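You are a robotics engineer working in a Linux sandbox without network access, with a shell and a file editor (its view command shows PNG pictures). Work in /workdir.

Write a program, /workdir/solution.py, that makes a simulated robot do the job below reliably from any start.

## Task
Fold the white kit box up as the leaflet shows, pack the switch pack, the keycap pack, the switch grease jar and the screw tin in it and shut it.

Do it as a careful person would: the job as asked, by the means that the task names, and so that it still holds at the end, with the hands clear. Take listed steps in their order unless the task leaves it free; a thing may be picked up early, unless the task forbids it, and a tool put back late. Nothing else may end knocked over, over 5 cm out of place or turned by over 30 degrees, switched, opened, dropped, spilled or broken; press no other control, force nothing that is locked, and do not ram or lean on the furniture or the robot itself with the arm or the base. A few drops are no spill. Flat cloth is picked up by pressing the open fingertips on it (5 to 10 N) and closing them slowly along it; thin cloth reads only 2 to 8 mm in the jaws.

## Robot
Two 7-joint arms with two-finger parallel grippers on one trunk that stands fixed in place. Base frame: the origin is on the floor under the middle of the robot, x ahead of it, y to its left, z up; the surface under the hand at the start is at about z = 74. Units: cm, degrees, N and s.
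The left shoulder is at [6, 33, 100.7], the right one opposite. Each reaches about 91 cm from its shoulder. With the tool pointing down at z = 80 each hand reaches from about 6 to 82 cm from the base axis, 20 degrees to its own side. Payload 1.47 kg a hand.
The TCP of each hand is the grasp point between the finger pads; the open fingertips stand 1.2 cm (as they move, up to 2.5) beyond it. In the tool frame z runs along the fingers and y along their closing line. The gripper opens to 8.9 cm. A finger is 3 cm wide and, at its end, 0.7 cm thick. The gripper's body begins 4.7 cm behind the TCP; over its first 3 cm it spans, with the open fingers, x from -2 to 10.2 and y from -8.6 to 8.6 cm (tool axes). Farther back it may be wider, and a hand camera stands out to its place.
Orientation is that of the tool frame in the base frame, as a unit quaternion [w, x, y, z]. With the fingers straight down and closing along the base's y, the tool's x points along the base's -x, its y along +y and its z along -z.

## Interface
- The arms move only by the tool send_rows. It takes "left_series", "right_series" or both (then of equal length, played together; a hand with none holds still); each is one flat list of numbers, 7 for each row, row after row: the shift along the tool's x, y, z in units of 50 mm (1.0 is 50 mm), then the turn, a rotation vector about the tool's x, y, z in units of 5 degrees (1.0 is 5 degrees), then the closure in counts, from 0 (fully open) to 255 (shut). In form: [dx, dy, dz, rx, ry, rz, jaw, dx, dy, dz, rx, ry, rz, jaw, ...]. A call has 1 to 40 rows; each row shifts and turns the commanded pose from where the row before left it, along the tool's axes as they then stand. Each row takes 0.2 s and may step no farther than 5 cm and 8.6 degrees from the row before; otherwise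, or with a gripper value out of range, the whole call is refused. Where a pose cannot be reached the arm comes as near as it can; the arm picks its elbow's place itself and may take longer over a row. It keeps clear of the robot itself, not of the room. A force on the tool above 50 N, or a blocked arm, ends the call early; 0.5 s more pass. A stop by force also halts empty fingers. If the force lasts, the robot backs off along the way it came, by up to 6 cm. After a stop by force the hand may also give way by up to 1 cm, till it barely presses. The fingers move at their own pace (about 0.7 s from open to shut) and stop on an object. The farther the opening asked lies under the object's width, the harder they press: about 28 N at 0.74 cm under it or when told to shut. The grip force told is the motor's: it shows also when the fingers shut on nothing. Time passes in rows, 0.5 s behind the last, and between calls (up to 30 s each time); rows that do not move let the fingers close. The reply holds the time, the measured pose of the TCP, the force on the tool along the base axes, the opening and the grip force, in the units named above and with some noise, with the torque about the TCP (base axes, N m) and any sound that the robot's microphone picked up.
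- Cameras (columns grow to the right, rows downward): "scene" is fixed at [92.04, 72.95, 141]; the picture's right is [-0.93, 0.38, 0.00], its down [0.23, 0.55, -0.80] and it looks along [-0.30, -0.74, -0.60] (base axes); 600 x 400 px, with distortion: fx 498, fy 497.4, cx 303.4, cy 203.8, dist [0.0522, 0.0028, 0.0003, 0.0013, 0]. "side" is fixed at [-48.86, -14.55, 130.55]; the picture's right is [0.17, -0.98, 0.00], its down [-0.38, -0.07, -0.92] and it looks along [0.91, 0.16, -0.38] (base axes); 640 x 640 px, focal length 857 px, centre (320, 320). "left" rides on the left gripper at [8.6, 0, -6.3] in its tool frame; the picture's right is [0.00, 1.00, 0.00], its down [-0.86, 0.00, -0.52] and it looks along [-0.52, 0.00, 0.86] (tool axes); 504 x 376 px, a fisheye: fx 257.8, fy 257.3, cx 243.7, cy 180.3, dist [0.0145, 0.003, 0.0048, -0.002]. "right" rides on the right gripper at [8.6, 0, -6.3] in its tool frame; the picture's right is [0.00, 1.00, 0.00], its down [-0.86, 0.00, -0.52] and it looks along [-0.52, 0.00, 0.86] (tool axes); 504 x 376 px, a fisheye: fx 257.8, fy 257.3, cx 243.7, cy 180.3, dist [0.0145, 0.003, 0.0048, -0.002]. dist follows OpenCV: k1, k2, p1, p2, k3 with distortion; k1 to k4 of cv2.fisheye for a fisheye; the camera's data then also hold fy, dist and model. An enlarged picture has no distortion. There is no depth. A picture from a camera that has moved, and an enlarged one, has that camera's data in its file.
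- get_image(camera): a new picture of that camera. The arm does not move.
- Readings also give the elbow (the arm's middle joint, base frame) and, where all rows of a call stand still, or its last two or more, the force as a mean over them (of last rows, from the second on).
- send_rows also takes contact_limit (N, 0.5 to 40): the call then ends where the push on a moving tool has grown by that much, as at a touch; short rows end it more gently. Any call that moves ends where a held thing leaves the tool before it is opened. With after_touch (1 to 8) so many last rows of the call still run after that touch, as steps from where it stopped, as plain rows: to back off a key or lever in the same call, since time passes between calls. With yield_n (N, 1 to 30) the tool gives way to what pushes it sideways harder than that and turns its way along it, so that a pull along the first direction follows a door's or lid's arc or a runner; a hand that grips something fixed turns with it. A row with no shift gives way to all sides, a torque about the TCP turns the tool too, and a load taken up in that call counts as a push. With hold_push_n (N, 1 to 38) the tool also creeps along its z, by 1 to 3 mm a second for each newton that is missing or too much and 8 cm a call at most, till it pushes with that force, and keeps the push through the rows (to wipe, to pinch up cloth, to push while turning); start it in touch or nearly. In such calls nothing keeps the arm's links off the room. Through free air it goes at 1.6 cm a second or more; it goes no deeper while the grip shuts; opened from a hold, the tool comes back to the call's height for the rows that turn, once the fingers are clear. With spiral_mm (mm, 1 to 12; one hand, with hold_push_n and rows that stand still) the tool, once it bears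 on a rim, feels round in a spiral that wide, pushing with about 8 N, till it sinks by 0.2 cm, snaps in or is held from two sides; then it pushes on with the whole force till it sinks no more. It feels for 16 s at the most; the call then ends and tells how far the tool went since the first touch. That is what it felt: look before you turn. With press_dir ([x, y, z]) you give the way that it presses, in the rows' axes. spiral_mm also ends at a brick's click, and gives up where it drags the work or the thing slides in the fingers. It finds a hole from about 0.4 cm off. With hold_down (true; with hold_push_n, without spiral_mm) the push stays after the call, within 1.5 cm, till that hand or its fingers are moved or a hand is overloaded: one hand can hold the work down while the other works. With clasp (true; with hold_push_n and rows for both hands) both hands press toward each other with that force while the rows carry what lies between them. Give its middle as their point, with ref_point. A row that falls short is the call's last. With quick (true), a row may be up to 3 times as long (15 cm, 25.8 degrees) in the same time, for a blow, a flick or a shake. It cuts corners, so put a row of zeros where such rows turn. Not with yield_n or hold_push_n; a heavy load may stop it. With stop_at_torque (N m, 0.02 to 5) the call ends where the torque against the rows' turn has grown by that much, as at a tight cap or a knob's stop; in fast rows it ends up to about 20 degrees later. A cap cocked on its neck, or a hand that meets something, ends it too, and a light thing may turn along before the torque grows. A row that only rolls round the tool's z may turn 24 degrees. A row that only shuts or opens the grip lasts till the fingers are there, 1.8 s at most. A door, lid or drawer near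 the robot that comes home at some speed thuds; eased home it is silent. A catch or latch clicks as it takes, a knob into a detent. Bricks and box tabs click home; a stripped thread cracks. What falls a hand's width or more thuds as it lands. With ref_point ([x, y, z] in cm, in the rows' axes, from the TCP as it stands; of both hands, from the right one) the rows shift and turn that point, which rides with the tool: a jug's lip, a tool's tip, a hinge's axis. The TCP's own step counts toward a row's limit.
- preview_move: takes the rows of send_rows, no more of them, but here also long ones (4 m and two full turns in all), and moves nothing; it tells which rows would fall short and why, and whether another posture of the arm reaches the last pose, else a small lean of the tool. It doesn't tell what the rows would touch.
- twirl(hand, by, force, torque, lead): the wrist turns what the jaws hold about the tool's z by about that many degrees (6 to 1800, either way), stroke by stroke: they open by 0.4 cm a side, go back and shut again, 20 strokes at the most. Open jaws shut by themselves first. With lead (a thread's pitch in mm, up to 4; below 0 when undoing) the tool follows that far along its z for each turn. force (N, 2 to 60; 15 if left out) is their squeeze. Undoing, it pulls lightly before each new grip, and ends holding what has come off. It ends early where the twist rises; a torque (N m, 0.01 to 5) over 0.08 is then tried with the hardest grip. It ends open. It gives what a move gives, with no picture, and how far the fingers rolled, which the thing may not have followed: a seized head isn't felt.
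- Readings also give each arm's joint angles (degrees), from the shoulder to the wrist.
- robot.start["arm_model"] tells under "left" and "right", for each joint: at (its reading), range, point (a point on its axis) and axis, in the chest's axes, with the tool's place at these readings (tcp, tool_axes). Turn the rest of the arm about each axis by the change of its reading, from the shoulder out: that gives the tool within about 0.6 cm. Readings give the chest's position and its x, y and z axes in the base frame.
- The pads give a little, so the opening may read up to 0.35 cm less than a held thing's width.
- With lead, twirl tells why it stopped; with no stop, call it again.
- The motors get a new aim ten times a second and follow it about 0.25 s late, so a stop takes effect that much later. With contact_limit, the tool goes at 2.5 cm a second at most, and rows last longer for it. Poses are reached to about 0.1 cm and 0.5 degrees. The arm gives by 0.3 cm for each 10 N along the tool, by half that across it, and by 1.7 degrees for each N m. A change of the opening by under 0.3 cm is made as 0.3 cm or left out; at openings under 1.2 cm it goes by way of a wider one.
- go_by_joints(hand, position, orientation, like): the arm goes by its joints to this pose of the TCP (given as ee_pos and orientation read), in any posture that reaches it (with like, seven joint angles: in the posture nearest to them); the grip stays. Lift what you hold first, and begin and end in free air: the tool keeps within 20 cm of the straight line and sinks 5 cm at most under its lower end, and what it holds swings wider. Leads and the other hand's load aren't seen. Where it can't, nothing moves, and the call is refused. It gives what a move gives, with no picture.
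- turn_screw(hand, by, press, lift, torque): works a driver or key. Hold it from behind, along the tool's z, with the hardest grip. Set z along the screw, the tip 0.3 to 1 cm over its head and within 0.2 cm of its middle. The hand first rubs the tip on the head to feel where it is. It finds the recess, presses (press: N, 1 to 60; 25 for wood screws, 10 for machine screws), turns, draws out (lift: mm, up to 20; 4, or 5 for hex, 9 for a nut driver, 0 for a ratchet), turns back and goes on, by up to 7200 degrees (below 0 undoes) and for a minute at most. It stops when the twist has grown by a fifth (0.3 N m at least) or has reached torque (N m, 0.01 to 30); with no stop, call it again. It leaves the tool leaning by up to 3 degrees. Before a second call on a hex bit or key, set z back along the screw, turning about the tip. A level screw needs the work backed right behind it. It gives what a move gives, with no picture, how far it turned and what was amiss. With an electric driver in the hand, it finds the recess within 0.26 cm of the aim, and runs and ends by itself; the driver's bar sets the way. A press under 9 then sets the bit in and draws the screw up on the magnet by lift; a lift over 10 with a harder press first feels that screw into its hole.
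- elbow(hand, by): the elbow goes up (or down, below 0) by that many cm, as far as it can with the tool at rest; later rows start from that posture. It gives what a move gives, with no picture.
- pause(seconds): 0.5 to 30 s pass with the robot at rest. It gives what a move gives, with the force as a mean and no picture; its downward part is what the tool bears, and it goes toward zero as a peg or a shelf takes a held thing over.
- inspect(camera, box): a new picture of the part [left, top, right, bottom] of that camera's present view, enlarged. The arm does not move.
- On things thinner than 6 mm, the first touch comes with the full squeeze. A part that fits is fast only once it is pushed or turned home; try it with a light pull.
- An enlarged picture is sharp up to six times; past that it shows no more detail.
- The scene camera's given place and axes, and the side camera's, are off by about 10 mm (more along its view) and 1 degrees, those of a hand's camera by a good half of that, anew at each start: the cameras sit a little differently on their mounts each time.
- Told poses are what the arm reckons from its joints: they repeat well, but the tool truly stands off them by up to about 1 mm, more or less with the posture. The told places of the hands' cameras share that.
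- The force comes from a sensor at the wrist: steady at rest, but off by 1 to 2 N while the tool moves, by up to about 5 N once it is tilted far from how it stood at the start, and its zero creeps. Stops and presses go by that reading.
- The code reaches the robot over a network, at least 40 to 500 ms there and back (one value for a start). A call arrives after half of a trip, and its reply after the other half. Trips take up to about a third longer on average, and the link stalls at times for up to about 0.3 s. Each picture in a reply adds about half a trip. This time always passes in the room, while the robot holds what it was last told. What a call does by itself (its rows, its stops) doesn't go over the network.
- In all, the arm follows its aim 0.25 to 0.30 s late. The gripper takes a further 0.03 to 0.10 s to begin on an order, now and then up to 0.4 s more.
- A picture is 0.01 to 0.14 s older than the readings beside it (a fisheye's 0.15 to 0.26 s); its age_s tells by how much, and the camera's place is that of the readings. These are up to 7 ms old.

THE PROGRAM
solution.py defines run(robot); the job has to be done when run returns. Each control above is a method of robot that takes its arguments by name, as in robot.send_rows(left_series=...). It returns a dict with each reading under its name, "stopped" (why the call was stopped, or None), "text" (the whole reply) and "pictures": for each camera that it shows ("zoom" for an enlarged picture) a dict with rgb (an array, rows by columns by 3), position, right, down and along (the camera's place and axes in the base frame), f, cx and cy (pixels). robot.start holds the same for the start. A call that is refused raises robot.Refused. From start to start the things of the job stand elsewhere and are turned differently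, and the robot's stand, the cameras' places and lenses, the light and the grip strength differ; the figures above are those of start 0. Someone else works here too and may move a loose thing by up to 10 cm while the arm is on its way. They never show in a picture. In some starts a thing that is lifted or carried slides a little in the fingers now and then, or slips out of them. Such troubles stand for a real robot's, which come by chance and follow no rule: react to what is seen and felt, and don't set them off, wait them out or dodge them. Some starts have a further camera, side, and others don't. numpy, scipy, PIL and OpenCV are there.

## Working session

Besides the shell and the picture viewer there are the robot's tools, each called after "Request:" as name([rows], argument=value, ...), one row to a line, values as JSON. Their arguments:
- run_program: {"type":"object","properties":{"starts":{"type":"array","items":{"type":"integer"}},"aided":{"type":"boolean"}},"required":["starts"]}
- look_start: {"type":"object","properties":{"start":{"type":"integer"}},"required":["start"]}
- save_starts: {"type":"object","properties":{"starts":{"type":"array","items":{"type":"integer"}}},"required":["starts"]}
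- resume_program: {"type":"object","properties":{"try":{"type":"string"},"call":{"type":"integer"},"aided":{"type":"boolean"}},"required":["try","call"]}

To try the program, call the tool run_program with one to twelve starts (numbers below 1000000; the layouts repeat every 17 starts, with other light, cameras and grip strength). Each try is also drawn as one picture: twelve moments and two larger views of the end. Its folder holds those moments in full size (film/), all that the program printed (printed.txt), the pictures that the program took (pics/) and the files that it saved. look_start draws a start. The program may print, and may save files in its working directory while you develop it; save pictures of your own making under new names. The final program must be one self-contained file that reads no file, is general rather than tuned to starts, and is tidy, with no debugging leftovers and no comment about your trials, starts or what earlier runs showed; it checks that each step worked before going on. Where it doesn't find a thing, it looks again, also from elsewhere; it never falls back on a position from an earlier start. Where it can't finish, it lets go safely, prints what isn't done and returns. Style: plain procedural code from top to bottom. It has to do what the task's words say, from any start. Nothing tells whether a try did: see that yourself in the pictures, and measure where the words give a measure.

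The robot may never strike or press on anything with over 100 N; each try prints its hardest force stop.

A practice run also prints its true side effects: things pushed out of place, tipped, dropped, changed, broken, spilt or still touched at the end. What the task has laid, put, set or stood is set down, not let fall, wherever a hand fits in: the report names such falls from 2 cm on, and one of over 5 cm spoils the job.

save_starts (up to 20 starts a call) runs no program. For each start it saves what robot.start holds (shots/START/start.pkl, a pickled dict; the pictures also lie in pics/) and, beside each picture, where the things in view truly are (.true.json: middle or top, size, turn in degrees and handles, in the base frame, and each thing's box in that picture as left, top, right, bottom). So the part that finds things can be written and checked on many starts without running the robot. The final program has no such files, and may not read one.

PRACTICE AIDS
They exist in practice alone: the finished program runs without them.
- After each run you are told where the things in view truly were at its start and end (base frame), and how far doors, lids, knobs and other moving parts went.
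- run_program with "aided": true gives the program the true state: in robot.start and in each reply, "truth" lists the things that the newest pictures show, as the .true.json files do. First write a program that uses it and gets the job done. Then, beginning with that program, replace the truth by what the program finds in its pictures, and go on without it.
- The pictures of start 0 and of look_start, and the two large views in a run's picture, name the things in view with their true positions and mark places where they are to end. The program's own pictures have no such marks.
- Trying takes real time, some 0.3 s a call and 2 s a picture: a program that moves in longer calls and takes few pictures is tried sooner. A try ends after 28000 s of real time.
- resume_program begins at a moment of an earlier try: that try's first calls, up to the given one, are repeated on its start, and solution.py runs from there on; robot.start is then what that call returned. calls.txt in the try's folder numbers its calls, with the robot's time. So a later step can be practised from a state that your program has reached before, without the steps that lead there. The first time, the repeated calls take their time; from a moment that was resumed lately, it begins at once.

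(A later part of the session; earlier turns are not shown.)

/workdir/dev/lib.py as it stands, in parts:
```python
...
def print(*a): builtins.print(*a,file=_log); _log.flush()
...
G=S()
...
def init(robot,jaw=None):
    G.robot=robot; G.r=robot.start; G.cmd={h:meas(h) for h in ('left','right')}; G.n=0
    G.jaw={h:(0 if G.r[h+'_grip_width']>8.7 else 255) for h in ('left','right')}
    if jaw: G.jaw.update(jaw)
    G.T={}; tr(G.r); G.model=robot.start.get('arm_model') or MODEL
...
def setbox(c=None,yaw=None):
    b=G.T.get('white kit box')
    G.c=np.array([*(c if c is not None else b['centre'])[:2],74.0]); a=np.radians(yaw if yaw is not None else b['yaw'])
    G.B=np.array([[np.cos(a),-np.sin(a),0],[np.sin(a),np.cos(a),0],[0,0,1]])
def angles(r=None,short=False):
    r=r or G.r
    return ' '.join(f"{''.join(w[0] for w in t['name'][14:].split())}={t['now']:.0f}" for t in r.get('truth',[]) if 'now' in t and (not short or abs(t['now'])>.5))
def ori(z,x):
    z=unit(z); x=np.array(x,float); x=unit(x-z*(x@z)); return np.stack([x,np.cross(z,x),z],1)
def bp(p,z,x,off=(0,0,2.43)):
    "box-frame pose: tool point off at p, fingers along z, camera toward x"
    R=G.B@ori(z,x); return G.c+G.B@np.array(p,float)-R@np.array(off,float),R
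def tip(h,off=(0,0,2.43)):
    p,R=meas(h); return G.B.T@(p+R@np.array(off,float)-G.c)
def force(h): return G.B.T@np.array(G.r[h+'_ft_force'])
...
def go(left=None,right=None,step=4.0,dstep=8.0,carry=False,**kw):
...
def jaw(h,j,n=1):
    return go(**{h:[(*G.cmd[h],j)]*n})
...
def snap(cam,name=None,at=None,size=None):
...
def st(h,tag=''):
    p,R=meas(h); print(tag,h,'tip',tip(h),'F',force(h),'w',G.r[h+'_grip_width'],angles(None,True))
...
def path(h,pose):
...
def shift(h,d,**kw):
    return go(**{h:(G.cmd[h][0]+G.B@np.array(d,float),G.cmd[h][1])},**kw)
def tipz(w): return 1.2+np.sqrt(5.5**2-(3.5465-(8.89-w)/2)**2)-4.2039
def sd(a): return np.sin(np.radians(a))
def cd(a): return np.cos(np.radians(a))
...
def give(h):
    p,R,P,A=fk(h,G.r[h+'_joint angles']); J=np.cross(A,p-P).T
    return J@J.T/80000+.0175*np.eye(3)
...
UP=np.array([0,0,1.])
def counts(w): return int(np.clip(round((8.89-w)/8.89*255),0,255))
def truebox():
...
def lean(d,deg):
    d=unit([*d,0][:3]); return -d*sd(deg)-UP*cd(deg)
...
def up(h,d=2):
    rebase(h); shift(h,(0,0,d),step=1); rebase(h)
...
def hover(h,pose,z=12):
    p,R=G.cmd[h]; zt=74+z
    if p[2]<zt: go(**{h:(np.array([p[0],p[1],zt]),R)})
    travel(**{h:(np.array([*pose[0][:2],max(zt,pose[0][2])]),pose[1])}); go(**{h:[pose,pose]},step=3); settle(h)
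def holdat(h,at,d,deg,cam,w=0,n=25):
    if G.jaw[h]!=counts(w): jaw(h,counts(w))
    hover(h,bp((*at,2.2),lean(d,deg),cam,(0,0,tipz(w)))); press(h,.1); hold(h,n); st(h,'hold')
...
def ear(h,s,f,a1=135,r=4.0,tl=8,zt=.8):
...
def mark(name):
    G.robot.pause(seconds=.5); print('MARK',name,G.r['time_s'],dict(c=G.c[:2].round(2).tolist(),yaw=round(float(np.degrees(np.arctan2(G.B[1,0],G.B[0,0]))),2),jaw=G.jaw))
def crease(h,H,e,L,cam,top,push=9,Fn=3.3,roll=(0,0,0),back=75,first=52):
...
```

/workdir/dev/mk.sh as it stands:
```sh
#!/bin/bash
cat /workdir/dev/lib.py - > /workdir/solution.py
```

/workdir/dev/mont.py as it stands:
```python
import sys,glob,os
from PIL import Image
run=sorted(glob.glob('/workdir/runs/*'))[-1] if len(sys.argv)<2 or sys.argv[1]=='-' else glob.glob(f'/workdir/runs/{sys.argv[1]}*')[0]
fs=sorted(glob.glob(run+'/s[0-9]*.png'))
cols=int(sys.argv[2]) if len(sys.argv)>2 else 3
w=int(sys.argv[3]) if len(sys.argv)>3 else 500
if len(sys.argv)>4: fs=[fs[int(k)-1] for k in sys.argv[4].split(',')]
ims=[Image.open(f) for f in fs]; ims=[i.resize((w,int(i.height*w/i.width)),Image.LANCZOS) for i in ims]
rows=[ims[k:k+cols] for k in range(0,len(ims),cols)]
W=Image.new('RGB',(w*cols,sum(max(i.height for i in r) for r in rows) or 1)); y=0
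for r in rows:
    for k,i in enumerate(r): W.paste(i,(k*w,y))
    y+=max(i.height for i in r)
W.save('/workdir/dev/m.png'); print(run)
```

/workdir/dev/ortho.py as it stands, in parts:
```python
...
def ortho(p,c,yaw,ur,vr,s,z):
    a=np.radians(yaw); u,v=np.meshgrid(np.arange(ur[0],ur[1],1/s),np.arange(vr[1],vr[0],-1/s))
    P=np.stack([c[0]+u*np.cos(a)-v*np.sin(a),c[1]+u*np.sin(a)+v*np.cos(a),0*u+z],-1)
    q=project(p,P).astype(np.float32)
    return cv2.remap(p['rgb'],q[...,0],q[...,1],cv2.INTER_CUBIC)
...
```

```bash
cd /workdir; cat dev/ortho.py; cat dev/tab.py; cat dev/geom.py | head -60
```

```text
import pickle,json,glob,numpy as np,cv2,sys
def project(p,P):
    d=P-np.array(p['position']); x=d@np.array(p['right']); y=d@np.array(p['down']); z=d@np.array(p['along'])
    z=np.maximum(z,1e-3); a=x/z;b=y/z
    m=p.get('model'); k=p.get('dist')
    if m=='fisheye':
        r=np.hypot(a,b)+1e-9; t=np.arctan(r); td=t*(1+k[0]*t**2+k[1]*t**4+k[2]*t**6+k[3]*t**8); a=a*td/r;b=b*td/r
    elif m=='radial':
        r2=a*a+b*b; s=1+k[0]*r2+k[1]*r2**2+k[4]*r2**3
        a,b=a*s+2*k[2]*a*b+k[3]*(r2+2*a*a), b*s+k[2]*(r2+2*b*b)+2*k[3]*a*b
    return np.stack([p['f']*a+p['cx'],p.get('fy',p['f'])*b+p['cy']],-1)
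def ortho(p,c,yaw,ur,vr,s,z):
    a=np.radians(yaw); u,v=np.meshgrid(np.arange(ur[0],ur[1],1/s),np.arange(vr[1],vr[0],-1/s))
    P=np.stack([c[0]+u*np.cos(a)-v*np.sin(a),c[1]+u*np.sin(a)+v*np.cos(a),0*u+z],-1)
    q=project(p,P).astype(np.float32)
    return cv2.remap(p['rgb'],q[...,0],q[...,1],cv2.INTER_CUBIC)
if __name__=='__main__':
    ims=[]
    for i in range(17):
        s=pickle.load(open(f'shots/{i}/start.pkl','rb'))
        b=json.load(open(f'shots/{i}/pics/000_right.true.json'))['things'][0]
        o=ortho(s['pictures']['right'],b['centre'],b['yaw'],(-45,35),(-30,45),4,74.2)
        cv2.putText(o,str(i),(5,20),0,.7,(255,0,0),2)
        a=np.radians(b['yaw']); 
        ims.append(o)
    ims.append(ims[0]*0)
    W=np.vstack([np.hstack(ims[k*6:k*6+6]) for k in range(3)])
    cv2.imwrite('dev/m.png',W[...,::-1])
import sys; sys.path.insert(0,'dev')
from ortho import *
out={}
for i in range(17):
    s=pickle.load(open(f'shots/{i}/start.pkl','rb'))
    b=json.load(open(f'shots/{i}/pics/000_right.true.json'))['things'][0]
    pts=[]
    for c in ('right','left'):
        p=s['pictures'][c]; f=cv2.GaussianBlur(p['rgb'],(0,0),1).astype(float)
        m=((f[...,1]>1.2*f[...,0]+4)&(f[...,1]>30)).astype(np.uint8); m=cv2.morphologyEx(m,cv2.MORPH_OPEN,np.ones((3,3)))
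        q=dict(p); q['rgb']=m*255
        o=ortho(q,[0,0],0,(10,100),(-60,40),5,74.)>128
        e=o&~(cv2.erode(o.astype(np.uint8),np.ones((3,3)))>0); y,x=np.nonzero(e); pts.append(np.c_[10+x/5,40-y/5])
    P=np.vstack(pts); best=(0,)
    P=P[np.linalg.norm(P-b['centre'][:2],axis=1)<45]
    for t in np.arange(b['yaw']-30,b['yaw']+30,.5):
        a=np.radians(t); u=P@[np.cos(a),np.sin(a)]; v=P@[-np.sin(a),np.cos(a)]
        u0=np.percentile(u,99); v0=np.percentile(v,1); n=(abs(u-u0)<.4).sum()+(abs(v-v0)<.4).sum()
        if n>best[0]: best=(n,t,u0,v0)
    n,t,u0,v0=best; a=np.radians(t); U=np.array([np.cos(a),np.sin(a)]); V=np.array([-np.sin(a),np.cos(a)])
    C=u0*U+v0*V; d=np.array(b['centre'][:2])-C
    T={}
    for f in glob.glob(f'shots/{i}/pics/*.true.json'):
        for k in json.load(open(f))['things']: T[k['name']]=k
    it=[np.array(T[n]['centre'][:2])-C for n in ['switch pack','keycap pack','switch grease jar','screw tin']]
    c=C-19*U+10*V
    print(i,t,C.round(1),'box lat %.1f depth %.1f dyaw %.0f'%(-d@U,d@V,b['yaw']-t),'items',[(round(-k@U),round(k@V)) for k in it],'L->base %.0f lid %.0f'%(np.linalg.norm(c-[6,33]),np.linalg.norm(c+16*V-[6,33])),'R->base %.0f'%np.linalg.norm(c-[6,-33]))
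    out[i]=(t,C.tolist())
json.dump(out,open('dev/tables.json','w'))
import pickle,json,glob,numpy as np, collections
D=collections.defaultdict(list)
for i in range(17):
    T={}
    for f in glob.glob(f'shots/{i}/pics/*.true.json'):
        for t in json.load(open(f))['things']: T[t['name']]=t
    b=T['white kit box']; c=np.array(b['centre']); a=np.radians(b['yaw'])
    if 'white kit box lid' in T:
        d=np.array(T['white kit box lid']['centre'])-np.array(T.get('white kit box inner wall',b)['centre']); a=np.arctan2(d[1],d[0])-np.pi/2
    R=np.array([[np.cos(a),np.sin(a),0],[-np.sin(a),np.cos(a),0],[0,0,1]])
    for n,t in T.items():
        if 'pivot' in t:
            D[n].append(np.r_[R@(t['centre']-c),R@(t['pivot']-c),R@t['axis'],R@(t['handles'][0]-c) if 'handles' in t else [0,0,0], t['shut_open']])
        if 'leaflet' in n: print(t, R@(t['centre']-c))
    print(i, b['yaw'],[np.round((R@(T[n]['centre']-c))[:2],1).tolist() for n in ['switch pack','keycap pack','switch grease jar','screw tin']])
np.set_printoptions(precision=2,suppress=True,linewidth=200)
for n,v in D.items(): print(n.ljust(35),len(v),np.mean(v,0))
```

```bash
cd /workdir; cat > dev/o4.py <<'E'
import sys; sys.path.insert(0,'dev')
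from ortho import *
T=json.load(open('dev/tables.json')); ims=[]
for i in range(17):
    s=pickle.load(open(f'shots/{i}/start.pkl','rb')); yaw,C=T[str(i)]
    o=ortho(s['pictures']['scene'],C,yaw,(-70,5),(-5,50),4,74.0)
    px=lambda l,d:(int((70-l)*4),int((50-d)*4))
    l,d=17.5,10
    pts=[(15,-11.6),(15,11.6),(13.4,13),(13.4,21),(9,26.2),(-9,26.2),(-13.4,21),(-13.4,13),(-15,11.6),(-15,-11.6),(-9.7,-16.2),(9.7,-16.2)]
    cv2.polylines(o,[np.array([px(l-u,d+v) for u,v in pts])],True,(255,0,0),1)
    cv2.putText(o,str(i),(5,20),0,.7,(255,255,0),2); ims.append(o)
ims.append(ims[0]*0)
cv2.imwrite('dev/m.png',np.vstack([np.hstack(ims[k*6:k*6+6]) for k in range(3)])[...,::-1])
E
python3 dev/o4.py
```

```text
(no output)
```

View /workdir/dev/m.png

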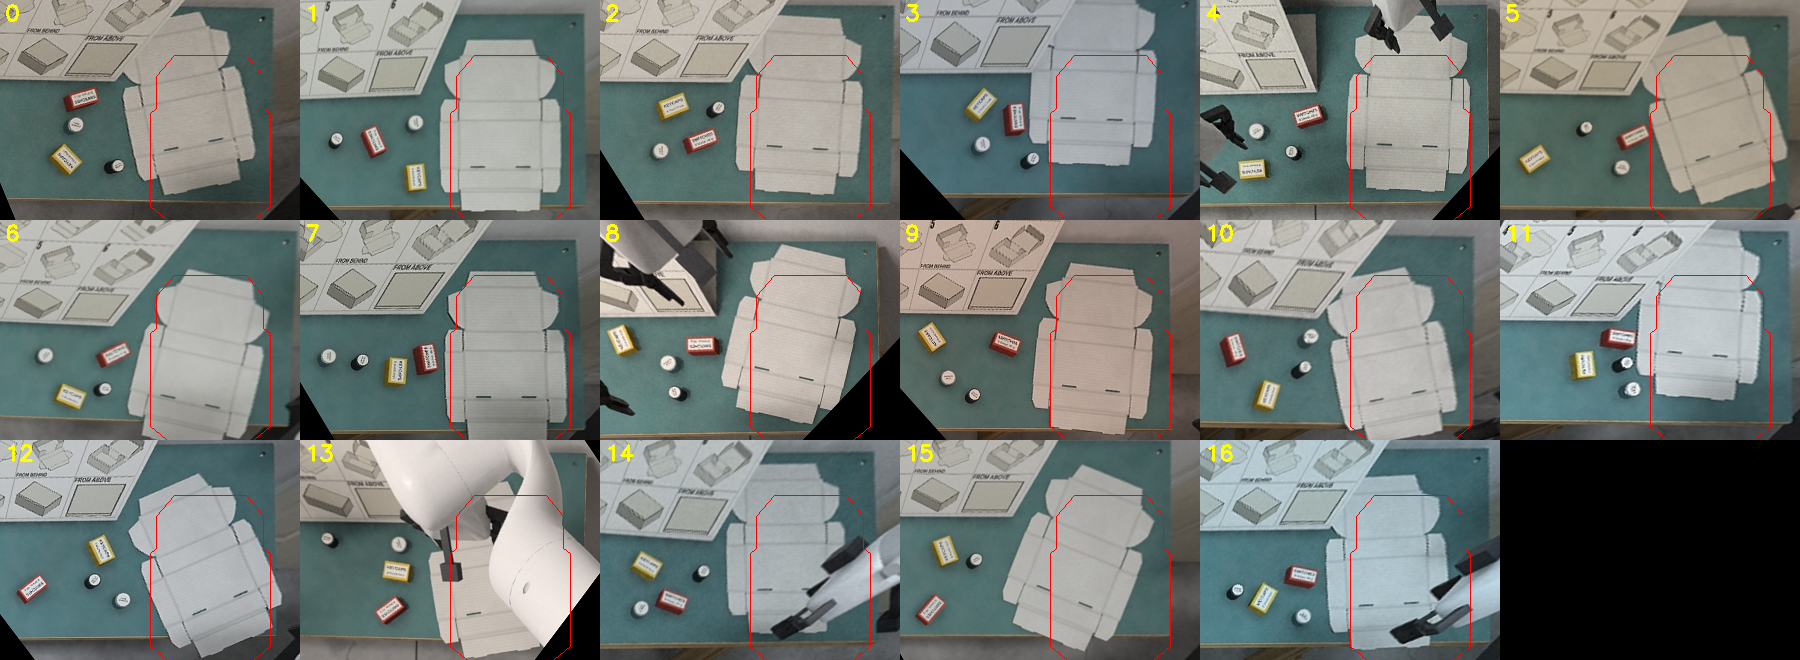

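```bash
cd /workdir; cat >> dev/lib.py <<'E'
def carrybox(goal,yaw,ang=72):
    h='right'; z=lean((1,0),90-ang); cam=(0,-1,0)
    P=lambda r: bp((10.15+r*cd(ang),0,.15+r*sd(ang)),z,cam)
    jaw(h,counts(4)); hover(h,P(7),8); go(right=P(2.4),step=1.5); jaw(h,255); st(h,'grip')
    setbox(goal,yaw); go(right=[P(2.4)]*2,step=.8,dstep=2,carry=True); st(h,'moved')
    jaw(h,counts(4)); go(right=P(10),step=2)
def goalpose(corner,yaw,lat=16.5,dep=10):
    U=np.array([cd(yaw),sd(yaw)]); V=np.array([-U[1],U[0]]); return np.array(corner)-lat*U+dep*V,yaw
def park(h,s):
    up(h); go(**{h:bp((14*s,0,18),lean((s,0),10),(s,0,0))})
def qs(): print('q',G.r['left_joint angles'],G.r['right_joint angles'])
E
grep -n "^2[0-9] " runs/021_start7/calls.txt | tr '\n' ';'
dev/mk.sh <<'E'
def run(robot):
    init(robot); truebox()
    holdat('left',(-4.5,0),(-1,0),20,(-1,0,0))
    a=crease('right',(10.15,0),(1,0),4.85,(1,0,0),142); qs()
    park('left',-1); g=goalpose((21.25,-14.96),-135.5); print(g); carrybox(*g); qs(); truebox()
    holdat('right',(4.5,0),(1,0),20,(1,0,0)); qs()
    b=crease('left',(-10.15,0),(-1,0),4.85,(-1,0,0),142); st('right')
    mark('sides')
    if not (a and b): return
    ear('left',-1,-1); ear('left',-1,1)
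    park('left',-1); park('right',1); truebox()
    holdat('left',(-4.5,0),(-1,0),20,(-1,0,0))
    ear('right',1,-1); qs(); ear('right',1,1)
    park('right',1); park('left',-1); truebox()
    snap('scene','ears',(0,0,3),40); snap('side','ears',(0,0,3),40); qs()
    mark('ears')
E
```

```text
20:20 49.1 s send_rows;21:21 52.0 s send_rows;22:22 53.1 s send_rows;23:23 54.9 s send_rows;24:24 55.0 s get_image;25:25 56.3 s pause;26:26 57.1 s send_rows;27:27 58.8 s send_rows;28:28 60.3 s send_rows;29:29 61.2 s send_rows;
```

Request:
run_program(starts=[7], aided=true)

```text
start 7: the program ran to its end; ended at 212 s after 109 calls; force stops 0; side effects: none; picture: runs/022_start7/film.png
truly, at the start (base frame, cm): white kit box middle [44.2, -10.4, 74.1], turned -136.0 degrees; switch pack middle [61.3, 1.4, 74.9], turned -37.0 degrees; white kit box inside top [44.3, -10.5, 74.3], turned -136.0 degrees; keycap pack middle [64.4, 8.9, 74.8], turned 129.0 degrees; switch grease jar middle [72.3, 13.4, 75.0], turned -65.0 degrees; screw tin middle [78.7, 18.2, 74.8], turned -49.0 degrees; white kit box right back ear middle [41.2, -25.3, 74.1], turned to 0.0 degrees (shut 90.0, open 0.0); white kit box back wall middle [50.2, -16.5, 74.1], turned to -0.0 degrees (shut 90.0, open 0.0); white kit box right side middle [35.2, -19.2, 74.1], turned to 0.0 degrees (shut 90.0, open 0.0); white kit box right lid wing middle [47.8, -30.5, 74.1], turned to 0.0 degrees (shut 90.0, open 0.0); white kit box lid middle [55.8, -22.3, 74.1], turned to -0.0 degrees (shut 90.0, open 0.0); white kit box front wall middle [38.2, -4.3, 74.1], turned to -0.0 degrees (shut 90.0, open 0.0); white kit box right front ear middle [29.1, -12.9, 74.1], turned to -0.0 degrees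 (shut 90.0, open 0.0); white kit box wall top middle [36.3, -2.3, 74.1], turned to -0.0 degrees (shut 90.0, open 0.0); white kit box left back ear middle [59.1, -7.7, 74.1], turned to 0.0 degrees (shut 90.0, open 0.0); white kit box left side middle [53.2, -1.6, 74.1], turned to 0.0 degrees (shut 90.0, open 0.0)
truly, at the end (base frame, cm): white kit box middle [40.0, -10.5, 74.1], turned -136.0 degrees; switch pack middle [61.3, 1.4, 74.9], turned -37.0 degrees; white kit box inside top [40.1, -10.7, 74.3], turned -136.0 degrees; keycap pack middle [64.4, 8.9, 74.8], turned 129.0 degrees; switch grease jar middle [72.3, 13.4, 75.0], turned -65.0 degrees; screw tin middle [78.7, 18.2, 74.8], turned -49.0 degrees; white kit box right side middle [32.2, -18.1, 76.5], turned to 73.1 degrees (shut 90.0, open 0.0); white kit box left side middle [47.7, -3.0, 76.5], turned to 72.9 degrees (shut 90.0, open 0.0); white kit box right back ear middle [38.6, -21.2, 77.2], turned to 72.3 degrees (shut 90.0, open 0.0); white kit box left back ear middle [50.6, -9.4, 77.2], turned to 73.6 degrees (shut 90.0, open 0.0); white kit box right front ear middle [29.4, -11.5, 77.3], turned to 72.4 degrees (shut 90.0, open 0.0); white kit box left front ear middle [41.1, 0.0, 77.3], turned to 72.4 degrees (shut 90.0, open 0.0); white kit box back wall middle [46.0, -16.7, 74.2], turned to 0.0 degrees (shut 90.0, open 0.0); white kit box front wall middle [34.0, -4.4, 74.1], turned to -0.0 degrees (shut 90.0, open 0.0); white kit box right lid wing middle [43.6, -30.6, 74.2], turned to 0.0 degrees (shut 90.0, open 0.0); white kit box left lid wing middle [60.0, -14.6, 74.2], turned to 0.0 degrees (shut 90.0, open 0.0)
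truly, parts that move: white kit box right back ear turns from 90 (shut) to 0 (open) degrees: 0 at the start, -10.3 to 139.6 on the way, 72.3 at the end; white kit box back wall turns from 90 (shut) to 0 (open) degrees: -0 at the start, -0.1 to 0.1 on the way, 0 at the end; white kit box right side turns from 90 (shut) to 0 (open) degrees: 0 at the start, 0 to 139.9 on the way, 73.1 at the end; white kit box right lid wing turns from 90 (shut) to 0 (open) degrees: 0 at the start, 0 to 0 on the way, 0 at the end; white kit box lid turns from 90 (shut) to 0 (open) degrees: -0 at the start, -0 to 0.1 on the way, -0 at the end; white kit box front wall turns from 90 (shut) to 0 (open) degrees: -0 at the start, -0 to 0.1 on the way, -0 at the end; white kit box right front ear turns from 90 (shut) to 0 (open) degrees: -0 at the start, -10.3 to 139.2 on the way, 72.4 at the end; white kit box wall top turns from 90 (shut) to 0 (open) degrees: -0 at the start, -0 to -0 on the way, -0 at the end
```

```bash
cd /workdir; d=$(ls -d runs/* | tail -1); grep -v '^ear[49]' $d/log.txt | cut -c1-130; tail -1 $d/calls.txt; python3 dev/mont.py - 2 600
```

```text
box [44.2, -10.4, 74.1] -135.6 
hold left tip [-4.49  0.05  0.74] F [ 0.89  2.34 22.  ] w 0.0 
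   press pad [15.45  0.03  0.03] F [ 1.56 -0.41  5.4 ] 
   in pad [14.9   0.06  0.03] F [8.11 1.71 2.4 ] 
   52 pad [13.22  0.01  3.77] F [9.33 0.1  6.1 ] rs=51
   down pad [15.6  -0.05  0.37] F [-0.21  0.07  0.2 ] rs=21
   142 pad [ 7.25 -0.02  2.73] F [6.28 1.13 5.2 ] rs=140 rbe=-10 rfe=-10
   off pad [12.37 -0.06  6.83] F [ 0.07 -0.07 -0.4 ] rs=73 rbe=-1 rfe=-1
q [54.5, 39.2, -20.5, 98.5, 41.5, 53.7, 54.2] [5.4, -18.0, 20.8, 159.0, 9.7, 38.4, 153.2]
(array([ 40.03, -10.53]), -135.5)
grip right tip [10.86  0.01  2.43] F [ 0.07 -0.07  0.6 ] w 0.28 rs=72 rbe=-1 rfe=-1
moved right tip [10.9  -0.01  2.44] F [ 0.07 -0.07  0.4 ] w 0.28 rs=72 rbe=-1 rfe=-1
q [52.4, 29.1, -28.3, 84.6, 23.6, 74.3, 64.0] [43.3, -50.8, -30.5, 178.3, -28.8, 34.3, -93.0]
box [40.0, -10.5, 74.2] -135.6 rs=72 rbe=-1 rfe=-1
hold right tip [ 4.5  -0.03  0.77] F [ 2.19  0.09 26.  ] w 0.0 rs=72 rbe=-1 rfe=-1
q [52.4, 29.1, -28.3, 84.7, 23.6, 74.3, 64.0] [18.9, 4.4, 25.8, 155.3, 94.2, -2.5, 85.4]
   press pad [-15.53  -0.01   0.01] F [-1.42  0.69  2.6 ] rs=72 rbe=-1 rfe=-1
   in pad [-14.99   0.03  -0.02] F [-11.38  -0.76   3.7 ] rs=72 rbe=-1 rfe=-1
   52 pad [-13.25   0.02   3.8 ] F [-8.69 -1.01  6.1 ] ls=52 rs=72 rbe=-1 rfe=-1
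   down pad [-15.64   0.02   0.45] F [ 0.28  0.29 -0.3 ] ls=22 rs=72 rbe=-1 rfe=-1
   142 pad [-7.39  0.02  2.78] F [-5.43 -1.68  4.4 ] ls=138 rs=72 lbe=-7 lfe=-7 rbe=-1 rfe=-1
   off pad [-12.49   0.03   6.9 ] F [ 0.64 -0.21 -0.2 ] rs=72 ls=72 rbe=-1 rfe=-1 lbe=-1 lfe=-1
 right tip [ 4.53 -0.04  0.79] F [ 0.72 -0.84 24.  ] w 0.0 rs=72 ls=72 rbe=-1 rfe=-1 lbe=-1 lfe=-1
MARK sides 122.0 {'c': [40.0, -10.5], 'yaw': -135.6, 'jaw': {'left': 255, 'right': 255}}
ear135 left tip [-5.95 -4.16  0.92] F [ 1.14 -0.55  2.1 ] w 0.0 lfe=139 rs=72 ls=91 rbe=-1 rfe=-1 lbe=-1
off left tip [-7.78 -8.69  8.82] F [0.42 0.   0.1 ] w 0.0 rs=72 lfe=72 rbe=-1 rfe=-1 ls=73
ear135 left tip [-5.95  4.14  0.88] F [1.33 1.5  2.5 ] w 0.0 lbe=142 rs=72 ls=92 rbe=-1 rfe=-1 lfe=72
off left tip [-7.83  8.63  8.76] F [ 0.35 -0.07 -0.2 ] w 0.0 rs=72 lbe=74 rbe=-1 rfe=-1 ls=73 lfe=72
box [40.0, -10.6, 74.1] -135.6 ls=73 rs=72 lbe=74 lfe=72 rbe=-1 rfe=-1
hold left tip [-4.48  0.04  0.73] F [ 0.99  0.15 23.5 ] w 0.0 ls=73 lbe=74 lfe=72 rs=72
ear135 right tip [ 5.86 -4.16  0.94] F [-0.92  0.06  2.3 ] w 0.0 rfe=139 ls=73 rs=91 lbe=74 lfe=72 rbe=-1
off right tip [ 7.75 -8.73  8.85] F [-0.28  0.14 -0.1 ] w 0.0 ls=73 lbe=74 lfe=72 rfe=72 rs=73
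q [55.1, 33.4, -16.3, 107.4, 40.1, 48.1, 56.0] [15.5, -28.4, 35.0, 162.8, 26.6, 35.6, 162.6]
ear135 right tip [5.97 4.2  0.92] F [-1.36  1.33  2.7 ] w 0.0 rbe=140 ls=73 rs=91 lbe=74 lfe=72 rfe=72
off right tip [7.75 8.72 8.8 ] F [-0.29  0.28 -0.5 ] w 0.0 ls=73 lbe=74 lfe=72 rbe=72 rs=73 rfe=72
box [40.0, -10.5, 74.1] -135.8 rs=73 ls=73 rbe=72 lbe=74 rfe=72 lfe=72
snap 1 ears rs=73 ls=73 rbe=72 lbe=74 rfe=72 lfe=72 bw=0 fw=-0 rlw=0 llw=0
snap 2 ears rs=73 ls=73 rbe=72 lbe=74 rfe=72 lfe=72 bw=0 fw=-0 rlw=0 llw=0
q [54.4, 20.6, -24.8, 96.1, 19.5, 68.8, 67.8] [8.6, -52.6, 15.2, 162.8, 18.5, 60.8, 146.5]
MARK ears 210.2 {'c': [40.0, -10.5], 'yaw': -135.8, 'jaw': {'left': 255, 'right': 255}}
109 212.2 s pause
/workdir/runs/022_start7
```

```bash
cd /workdir; cat >> dev/lib.py <<'E'
def frontwall(u=-2.0,stop=9):
    h='left'; e=np.array([0,-1.,0]); cam=(-1,0,0); A=np.array([u,-6.16,.15]); C=give(h)
    sy=np.sign(ori(-UP,cam)[:,1]@-e)
    def P(p,lam,y,zb=0,w=0,F=np.zeros(3)):
        q,R=bp(p,lean(e,lam),cam,(0,sy*y,tipz(w)-zb)); return q-C@G.B@F,R,counts(w)
    D=lambda a:e*cd(a)+UP*sd(a); N=lambda a:e*sd(a)-UP*cd(a)
    def s(tag): print('  ',tag,'tip',tip(h),'F',force(h),'w',G.r[h+'_grip_width'],'Fh',force('right'),angles(None,True))
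    hover(h,P(A+e*11.2+UP*-.3,40,.65,.8)[:2],8); C=give(h)
    go(left=[P(A+10.05*D(a)+.15*N(a),40,.65,.8,0,2*D(a)+2.5*N(a)*min(1,a/10)) for a in range(0,51,5)],step=1); s(50)
    go(left=[P(A+(9.4-(a-55)/90)*D(a)+.15*N(a),40-(a-50)*.6,.6,.2,0,2.5*N(a)) for a in range(55,91,5)],step=1); s(90); snap('scene','90',(0,-3,4),30)
    O=np.array([u,-5.9,5.0])
    for b in (120,150,180):
        go(left=[P(O+3.8*D(a)+.3*N(a),16*(180-a)/90,.6*cd(a-90),.2*cd(a-90),0,7*N(a)) for a in range(b-25,b+1,5)],step=.5); s(b)
    snap('scene','180',(0,-3,4),30)
    return P,s
E
dev/mk.sh <<'E'
def run(robot):
    init(robot,dict(left=255,right=255)); setbox((40.0,-10.5),-135.7)
    holdat('right',(1,3),(0,1),30,(0,1,0),n=30); qs()
    P,s=frontwall(); qs(); snap('side','180',(0,-3,4),30); mark('over')
E
```

```text
(no output)
```

Request:
resume_program(try="022_start7", call=109, aided=true)

```text
start 7: the program ran to its end; ended at 242 s after 18 calls; force stops 0; side effects: parts box is still touched; parts box inner is still touched; picture: runs/023_start7/film.png
truly, at the start (base frame, cm): white kit box middle [44.2, -10.4, 74.1], turned -136.0 degrees; switch pack middle [61.3, 1.4, 74.9], turned -37.0 degrees; white kit box inside top [44.3, -10.5, 74.3], turned -136.0 degrees; keycap pack middle [64.4, 8.9, 74.8], turned 129.0 degrees; switch grease jar middle [72.3, 13.4, 75.0], turned -65.0 degrees; screw tin middle [78.7, 18.2, 74.8], turned -49.0 degrees; white kit box right back ear middle [41.2, -25.3, 74.1], turned to 0.0 degrees (shut 90.0, open 0.0); white kit box back wall middle [50.2, -16.5, 74.1], turned to -0.0 degrees (shut 90.0, open 0.0); white kit box right side middle [35.2, -19.2, 74.1], turned to 0.0 degrees (shut 90.0, open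 0.0); white kit box right lid wing middle [47.8, -30.5, 74.1], turned to 0.0 degrees (shut 90.0, open 0.0); white kit box lid middle [55.8, -22.3, 74.1], turned to -0.0 degrees (shut 90.0, open 0.0); white kit box front wall middle [38.2, -4.3, 74.1], turned to -0.0 degrees (shut 90.0, open 0.0); white kit box right front ear middle [29.1, -12.9, 74.1], turned to -0.0 degrees (shut 90.0, open 0.0); white kit box wall top middle [36.3, -2.3, 74.1], turned to -0.0 degrees (shut 90.0, open 0.0); white kit box left back ear middle [59.1, -7.7, 74.1], turned to 0.0 degrees (shut 90.0, open 0.0); white kit box left side middle [53.2, -1.6, 74.1], turned to 0.0 degrees (shut 90.0, open 0.0)
truly, at the end (base frame, cm): white kit box middle [40.0, -10.6, 74.1], turned -136.0 degrees; switch pack middle [61.3, 1.4, 74.9], turned -37.0 degrees; white kit box inside top [40.1, -10.7, 74.3], turned -136.0 degrees; keycap pack middle [64.4, 8.9, 74.8], turned 129.0 degrees; switch grease jar middle [72.3, 13.4, 75.0], turned -65.0 degrees; screw tin middle [78.7, 18.2, 74.8], turned -49.0 degrees; white kit box inner wall middle [38.5, -9.1, 79.6], turned to 13.2 degrees (shut 90.0, open 0.0); white kit box wall top middle [36.7, -7.2, 79.0], turned to 51.8 degrees (shut 90.0, open 0.0); white kit box back wall middle [46.0, -16.7, 74.1], turned to 0.2 degrees (shut 90.0, open 0.0); white kit box front wall middle [36.1, -6.6, 76.5], turned to 103.4 degrees (shut 90.0, open 0.0); white kit box right back ear middle [38.5, -21.3, 77.2], turned to 72.3 degrees (shut 90.0, open 0.0); white kit box left front ear middle [44.2, -1.6, 77.0], turned to 143.5 degrees (shut 90.0, open 0.0); white kit box left back ear middle [50.7, -9.4, 77.3], turned to 73.6 degrees (shut 90.0, open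 0.0); white kit box right side middle [32.2, -18.2, 76.4], turned to 70.8 degrees (shut 90.0, open 0.0); white kit box left side middle [47.8, -2.9, 76.4], turned to 70.8 degrees (shut 90.0, open 0.0); white kit box right front ear middle [30.9, -14.6, 77.0], turned to 143.5 degrees (shut 90.0, open 0.0)
truly, parts that move: white kit box right back ear turns from 90 (shut) to 0 (open) degrees: 0 at the start, -10.3 to 139.6 on the way, 72.3 at the end; white kit box back wall turns from 90 (shut) to 0 (open) degrees: -0 at the start, -0.1 to 0.2 on the way, 0.2 at the end; white kit box right side turns from 90 (shut) to 0 (open) degrees: 0 at the start, 0 to 139.9 on the way, 70.8 at the end; white kit box right lid wing turns from 90 (shut) to 0 (open) degrees: 0 at the start, 0 to 0 on the way, 0 at the end; white kit box lid turns from 90 (shut) to 0 (open) degrees: -0 at the start, -0.1 to 0.1 on the way, -0.1 at the end; white kit box front wall turns from 90 (shut) to 0 (open) degrees: -0 at the start, -0 to 103.6 on the way, 103.4 at the end; white kit box right front ear turns from 90 (shut) to 0 (open) degrees: -0 at the start, -10.3 to 143.5 on the way, 143.5 at the end; white kit box wall top turns from 90 (shut) to 0 (open) degrees: -0 at the start, -0 to 51.8 on the way, 51.8 at the end
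```

```bash
cd /workdir; d=$(ls -d runs/* | tail -1); cat $d/log.txt | cut -c1-200; tail -1 $d/calls.txt; python3 dev/mont.py - 3 550
```

```text
hold right tip [0.96 3.04 1.  ] F [-0.68 -2.55 31.6 ] w 0.0 rbe=72 lbe=74 rs=73 ls=73 rfe=72 lfe=72
q [54.4, 20.5, -24.8, 96.1, 19.5, 68.8, 67.8] [17.5, 19.2, -2.0, 129.3, 35.6, 51.9, 33.3]
   50 tip [ -1.96 -12.58   6.84] F [-0.96 -2.56 -0.7 ] w 0.0 Fh [-0.61 -2.2  31.7 ] iw=9 wt=10 rbe=72 fw=42 lbe=74 rs=73 lfe=72 ls=73
   90 tip [-1.94 -6.58  9.09] F [-0.83 -1.42  5.5 ] w 0.0 Fh [-1.03 -2.2  31.5 ] iw=9 wt=10 rbe=72 fw=83 lbe=74 lfe=87 rs=68 rfe=87
snap 1 90 iw=9 bw=0 wt=10 rbe=72 fw=83 lbe=74 lfe=87 rs=68 rfe=87 l=-0
   120 tip [-1.92 -4.24  8.61] F [-1.28  0.27  8.4 ] w 0.0 Fh [-0.68 -2.13 31.5 ] iw=12 wt=14 rbe=72 fw=95 lfe=102 lbe=74 rs=68 rfe=102
   150 tip [-1.84 -2.97  7.08] F [-0.05 -1.49  5.7 ] w 0.0 Fh [-0.82 -1.99 31.6 ] iw=13 wt=32 fw=100 rbe=72 lfe=119 lbe=74 rs=66 rfe=119 ls=66
   180 tip [-1.86 -2.04  5.87] F [ 0.62 -4.8  18.2 ] w 0.0 Fh [-1.11 -1.71 30.9 ] iw=13 wt=50 fw=104 rbe=72 lfe=141 lbe=74 rs=70 ls=70 rfe=141
snap 2 180 iw=13 wt=50 bw=0 fw=104 rbe=72 lfe=142 lbe=74 rs=70 ls=70 rfe=142
q [-84.6, -32.6, 129.7, 111.9, 33.1, 50.7, 71.7] [17.5, 19.2, -2.0, 129.3, 35.6, 51.9, 33.3]
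snap 3 180 iw=13 wt=51 bw=0 fw=104 rbe=72 lfe=142 lbe=74 rs=70 ls=70 rfe=142
MARK over 239.6 {'c': [40.0, -10.5], 'yaw': -135.7, 'jaw': {'left': 255, 'right': 255}}
127 241.5 s pause
/workdir/runs/023_start7
```

View /workdir/dev/m.png

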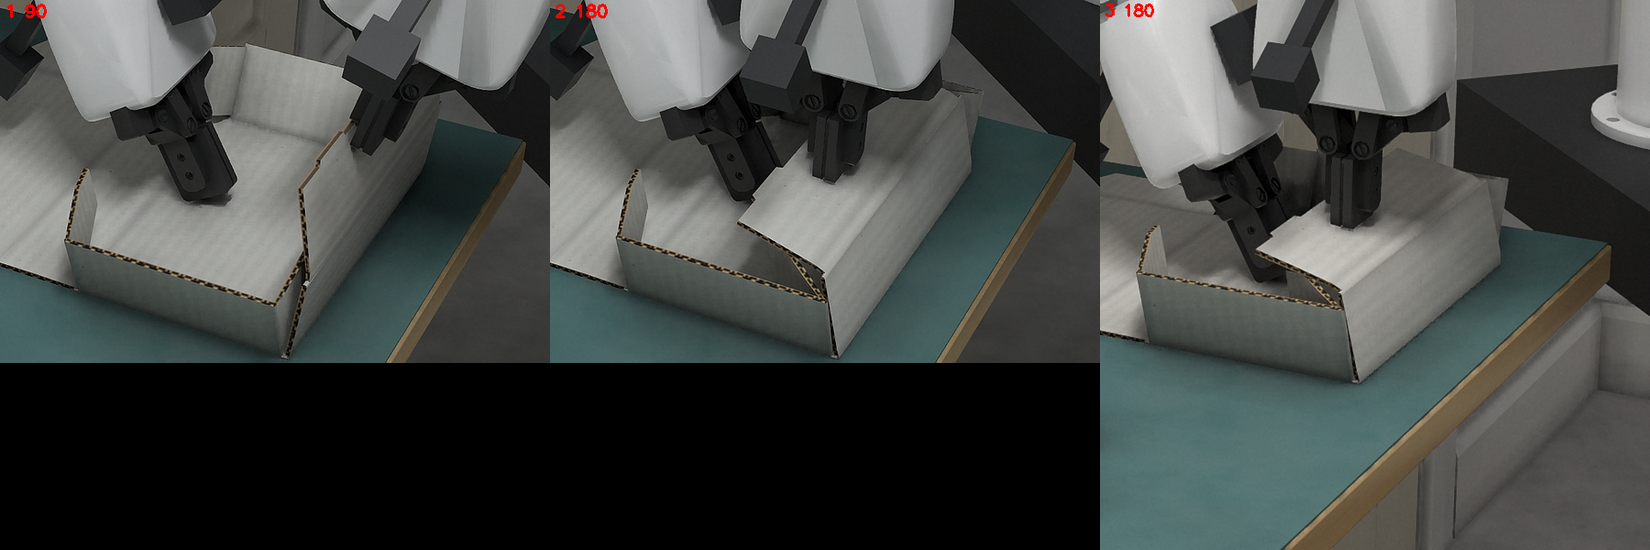

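```bash
cd /workdir; python3 - <<'E'
s=open('dev/lib.py').read()
a=s.index("def frontwall(")
s=s[:a]+'''def frontwall(u=-2.0,A1=80,w0=4.6,snaps=(150,180,215,270)):
    h='left'; e=np.array([0,-1.,0]); cam=(-1,0,0); O=np.array([u,-6.16,.15]); C=give(h)
    sy=np.sign(ori(-UP,cam)[:,1]@-e)
    def P(p,lam,y,zb=0,w=w0,F=np.zeros(3)):
        q,R=bp(p,lean(e,lam),cam,(0,sy*(w/2+y),tipz(w)-zb)); return q-C@G.B@F,R,counts(w)
    D=lambda a:e*cd(a)+UP*sd(a); N=lambda a:e*sd(a)-UP*cd(a)
    def s(tag):
        print('  ',tag,'tip',tip(h),'F',force(h),'w',G.r[h+'_grip_width'],angles(None,True))
        if tag in snaps: snap('scene',str(tag),(0,-3,4),26)
    def chain(A,a,r):
        c=np.interp(a-A,[0,20,65,180],[0,10,13,90]); return O+4.78*D(A)+.69*D(a-c)+r*D(a)+.15*N(a)
    jaw(h,counts(w0)); hover(h,P(O+e*11.2+UP*-.3,40,.65,.8)[:2],8); C=give(h)
    go(left=[P(O+10.05*D(a)+.15*N(a),40,.65,.8,F=2*D(a)+2.5*N(a)*min(1,a/10)) for a in range(0,51,5)],step=1); s(50)
    lam=lambda a: np.interp(a,[60,100,140,170,200],[40,16,-8,-8,0])
    def Q(a):
        F=np.interp(a,[60,100,130],[2.5,1.5,0])*N(a)+UP*np.interp(a,[60,100,120,180],[1,5,8,6.5])
        return P(chain(min(A1,a-19),a,np.interp(a,[60,80],[3.8,3.6])),lam(a),np.interp(a,[100,180],[.6,.3]),np.interp(a,[100,180],[.2,0]),F=F)
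    for a0,a1 in ((65,100),(105,125),(130,150),(155,180)):
        go(left=[Q(a) for a in range(a0,a1+1,5)],step=1); s(a1)
    def T(a):
        A=np.interp(a,[195,225],[A1,90]); p=chain(A,a,3.6); out=(O+4.78*D(A))[1]-.15-np.interp(a,[190,205],[.4,0])
        w=p[1]-out-np.interp(a,[180,200],[.3,0]); w=min(w,w0)
        return P(p,lam(a),np.interp(a,[180,200],[.3,0]),0,w,F=UP*np.interp(a,[180,230,260],[6.5,4,0]))
    for a0,a1 in ((185,200),(205,215),(220,240),(245,260)):
        go(left=[T(a) for a in range(a0,a1+1,5)],step=1); s(a1)
    p=P(np.array([u,-5.82,1.4]),0,0,0,0); go(left=[p]*4); s(270)
    jaw(h,counts(3)); s('open'); shift(h,(0,0,9),step=1.5); s('off')
'''
open('dev/lib.py','w').write(s)
E
dev/mk.sh <<'E'
def run(robot):
    init(robot,dict(left=255,right=255)); setbox((40.0,-10.5),-135.7)
    holdat('right',(1,3),(0,1),30,(0,1,0),n=30)
    frontwall(); qs(); snap('scene','end',(0,-3,4),26); snap('side','end',(0,-3,4),26); mark('over')
E
```

```text
(no output)
```

Request:
resume_program(try="022_start7", call=109, aided=true)

```text
start 7: the program ran to its end; ended at 258 s after 31 calls; force stops 0; side effects: parts box is still touched; picture: runs/024_start7/film.png
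truly, at the start (base frame, cm): white kit box middle [44.2, -10.4, 74.1], turned -136.0 degrees; switch pack middle [61.3, 1.4, 74.9], turned -37.0 degrees; white kit box inside top [44.3, -10.5, 74.3], turned -136.0 degrees; keycap pack middle [64.4, 8.9, 74.8], turned 129.0 degrees; switch grease jar middle [72.3, 13.4, 75.0], turned -65.0 degrees; screw tin middle [78.7, 18.2, 74.8], turned -49.0 degrees; white kit box right back ear middle [41.2, -25.3, 74.1], turned to 0.0 degrees (shut 90.0, open 0.0); white kit box back wall middle [50.2, -16.5, 74.1], turned to -0.0 degrees (shut 90.0, open 0.0); white kit box right side middle [35.2, -19.2, 74.1], turned to 0.0 degrees (shut 90.0, open 0.0); white kit box right lid wing middle [47.8, -30.5, 74.1], turned to 0.0 degrees (shut 90.0, open 0.0); white kit box lid middle [55.8, -22.3, 74.1], turned to -0.0 degrees (shut 90.0, open 0.0); white kit box front wall middle [38.2, -4.3, 74.1], turned to -0.0 degrees (shut 90.0, open 0.0); white kit box right front ear middle [29.1, -12.9, 74.1], turned to -0.0 degrees (shut 90.0, open 0.0); white kit box wall top middle [36.3, -2.3, 74.1], turned to -0.0 degrees (shut 90.0, open 0.0); white kit box left back ear middle [59.1, -7.7, 74.1], turned to 0.0 degrees (shut 90.0, open 0.0); white kit box left side middle [53.2, -1.6, 74.1], turned to 0.0 degrees (shut 90.0, open 0.0)
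truly, at the end (base frame, cm): white kit box middle [40.0, -10.6, 74.1], turned -136.0 degrees; switch pack middle [61.3, 1.4, 74.9], turned -37.0 degrees; white kit box inside top [40.1, -10.7, 74.3], turned -136.0 degrees; keycap pack middle [64.4, 8.9, 74.8], turned 129.0 degrees; switch grease jar middle [72.3, 13.4, 75.0], turned -65.0 degrees; screw tin middle [78.7, 18.2, 74.8], turned -49.0 degrees; white kit box back wall middle [46.0, -16.7, 74.1], turned to 0.3 degrees (shut 90.0, open 0.0); white kit box inner wall middle [33.3, -3.7, 81.0], turned to 29.3 degrees (shut 90.0, open 0.0); white kit box right back ear middle [38.3, -21.5, 77.4], turned to 72.2 degrees (shut 90.0, open 0.0); white kit box wall top middle [33.6, -4.0, 78.3], turned to 1.5 degrees (shut 90.0, open 0.0); white kit box left back ear middle [50.9, -9.2, 77.4], turned to 73.5 degrees (shut 90.0, open 0.0); white kit box right side middle [32.0, -18.4, 76.3], turned to 65.7 degrees (shut 90.0, open 0.0); white kit box front wall middle [34.7, -5.2, 76.1], turned to 54.0 degrees (shut 90.0, open 0.0); white kit box left front ear middle [41.5, 0.2, 77.5], turned to 72.4 degrees (shut 90.0, open 0.0); white kit box lid middle [51.6, -22.5, 74.2], turned to -0.2 degrees (shut 90.0, open 0.0); white kit box left side middle [48.0, -2.8, 76.3], turned to 65.7 degrees (shut 90.0, open 0.0)
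truly, parts that move: white kit box right back ear turns from 90 (shut) to 0 (open) degrees: 0 at the start, 0 to 72.3 on the way, 72.2 at the end; white kit box back wall turns from 90 (shut) to 0 (open) degrees: -0 at the start, -0 to 0.3 on the way, 0.3 at the end; white kit box right side turns from 90 (shut) to 0 (open) degrees: 0 at the start, 0 to 73.1 on the way, 65.7 at the end; white kit box right lid wing turns from 90 (shut) to 0 (open) degrees: 0 at the start, 0 to 0 on the way, 0 at the end; white kit box lid turns from 90 (shut) to 0 (open) degrees: -0 at the start, -0.2 to -0 on the way, -0.2 at the end; white kit box front wall turns from 90 (shut) to 0 (open) degrees: -0 at the start, -0 to 97.3 on the way, 54 at the end; white kit box right front ear turns from 90 (shut) to 0 (open) degrees: -0 at the start, -0 to 110.9 on the way, 85.8 at the end; white kit box wall top turns from 90 (shut) to 0 (open) degrees: -0 at the start, -1.4 to 12.6 on the way, 1.5 at the end
```

```bash
cd /workdir; d=$(ls -d runs/* | tail -1); grep -v ^snap $d/log.txt | cut -c1-200; tail -1 $d/calls.txt; python3 dev/mont.py - 3 550
```

```text
hold right tip [0.96 3.04 1.  ] F [-0.68 -2.55 31.6 ] w 0.0 rbe=72 lbe=74 rs=73 ls=73 rfe=72 lfe=72
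   50 tip [ -2.   -14.21   5.23] F [-1.1 -2.7 -0.8] w 4.6 iw=7 wt=8 rbe=72 lbe=74 fw=40 rs=73 lfe=72 ls=73
   100 tip [-1.95 -9.19  7.93] F [ 2.36 -2.3   2.4 ] w 4.76 iw=8 wt=9 rbe=72 fw=69 lbe=74 lfe=81 rs=68 ls=68
   125 tip [-2.04 -7.75  8.  ] F [-0.4 -1.7  2.7] w 4.8 iw=8 wt=9 rbe=72 fw=79 lfe=85 lbe=74 rs=68 rfe=85
   150 tip [-2.04 -6.25  7.38] F [ 0.65 -1.19  3.2 ] w 4.84 iw=8 wt=9 fw=88 rbe=72 lfe=89 lbe=74 rs=68 rfe=89
   180 tip [-2.01 -5.42  5.55] F [ 0.   -0.28  4.5 ] w 5.0 iw=8 wt=9 fw=91 lfe=94 rbe=72 lbe=74 rs=68 rfe=94 ls=68
   200 tip [-2.05 -4.6   4.64] F [-0.37  1.2  13.  ] w 4.96 iw=11 wt=11 fw=91 lfe=94 rbe=72 lbe=74 rs=68 rfe=94 ls=68
   215 tip [-2.03 -4.09  4.65] F [-1.82 -1.72 29.4 ] w 4.88 iw=8 wt=7 fw=97 lfe=110 rbe=72 lbe=74 rs=67 ls=67 rfe=110
   240 tip [-2.04 -4.49  3.27] F [-1.47 -1.5  24.1 ] w 6.32 iw=40 wt=12 fw=83 lfe=90 rbe=72 lbe=74 ls=63 rfe=90 rs=63
   260 tip [-2.02 -5.03  2.62] F [-1.09 -3.12 21.3 ] w 6.6 iw=55 wt=12 fw=74 lfe=83 rbe=72 lbe=74 rfe=83 ls=65 rs=65
   270 tip [-2.   -5.55  2.33] F [-1.78 -4.55 19.6 ] w 6.68 iw=62 wt=13 fw=68 lfe=79 rbe=72 lbe=74 rfe=79 ls=66 rs=66
   open tip [-2.02 -5.34  2.87] F [-0.48 -1.35  5.8 ] w 6.4 iw=55 wt=10 fw=73 lfe=82 rbe=72 lbe=74 rfe=82 rs=66 ls=66
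   >> ['stopped in row 4 (left hand): the held thing left the tool; the commanded pose is now the measured one']
   >> ['stopped in row 3 (left hand): the held thing left the tool; the commanded pose is now the measured one']
   off tip [-2.02 -5.87 10.45] F [0.21 0.07 0.2 ] w 2.96 iw=29 rbe=72 wt=2 lbe=74 rs=66 fw=54 lfe=73 ls=66
q [-5.3, 20.8, 59.2, 119.6, -22.6, 51.6, 111.0] [17.5, 19.1, -2.1, 129.4, 35.5, 51.8, 33.5]
MARK over 255.7 {'c': [40.0, -10.5], 'yaw': -135.7, 'jaw': {'left': 169, 'right': 255}}
140 257.6 s pause
/workdir/runs/024_start7
```

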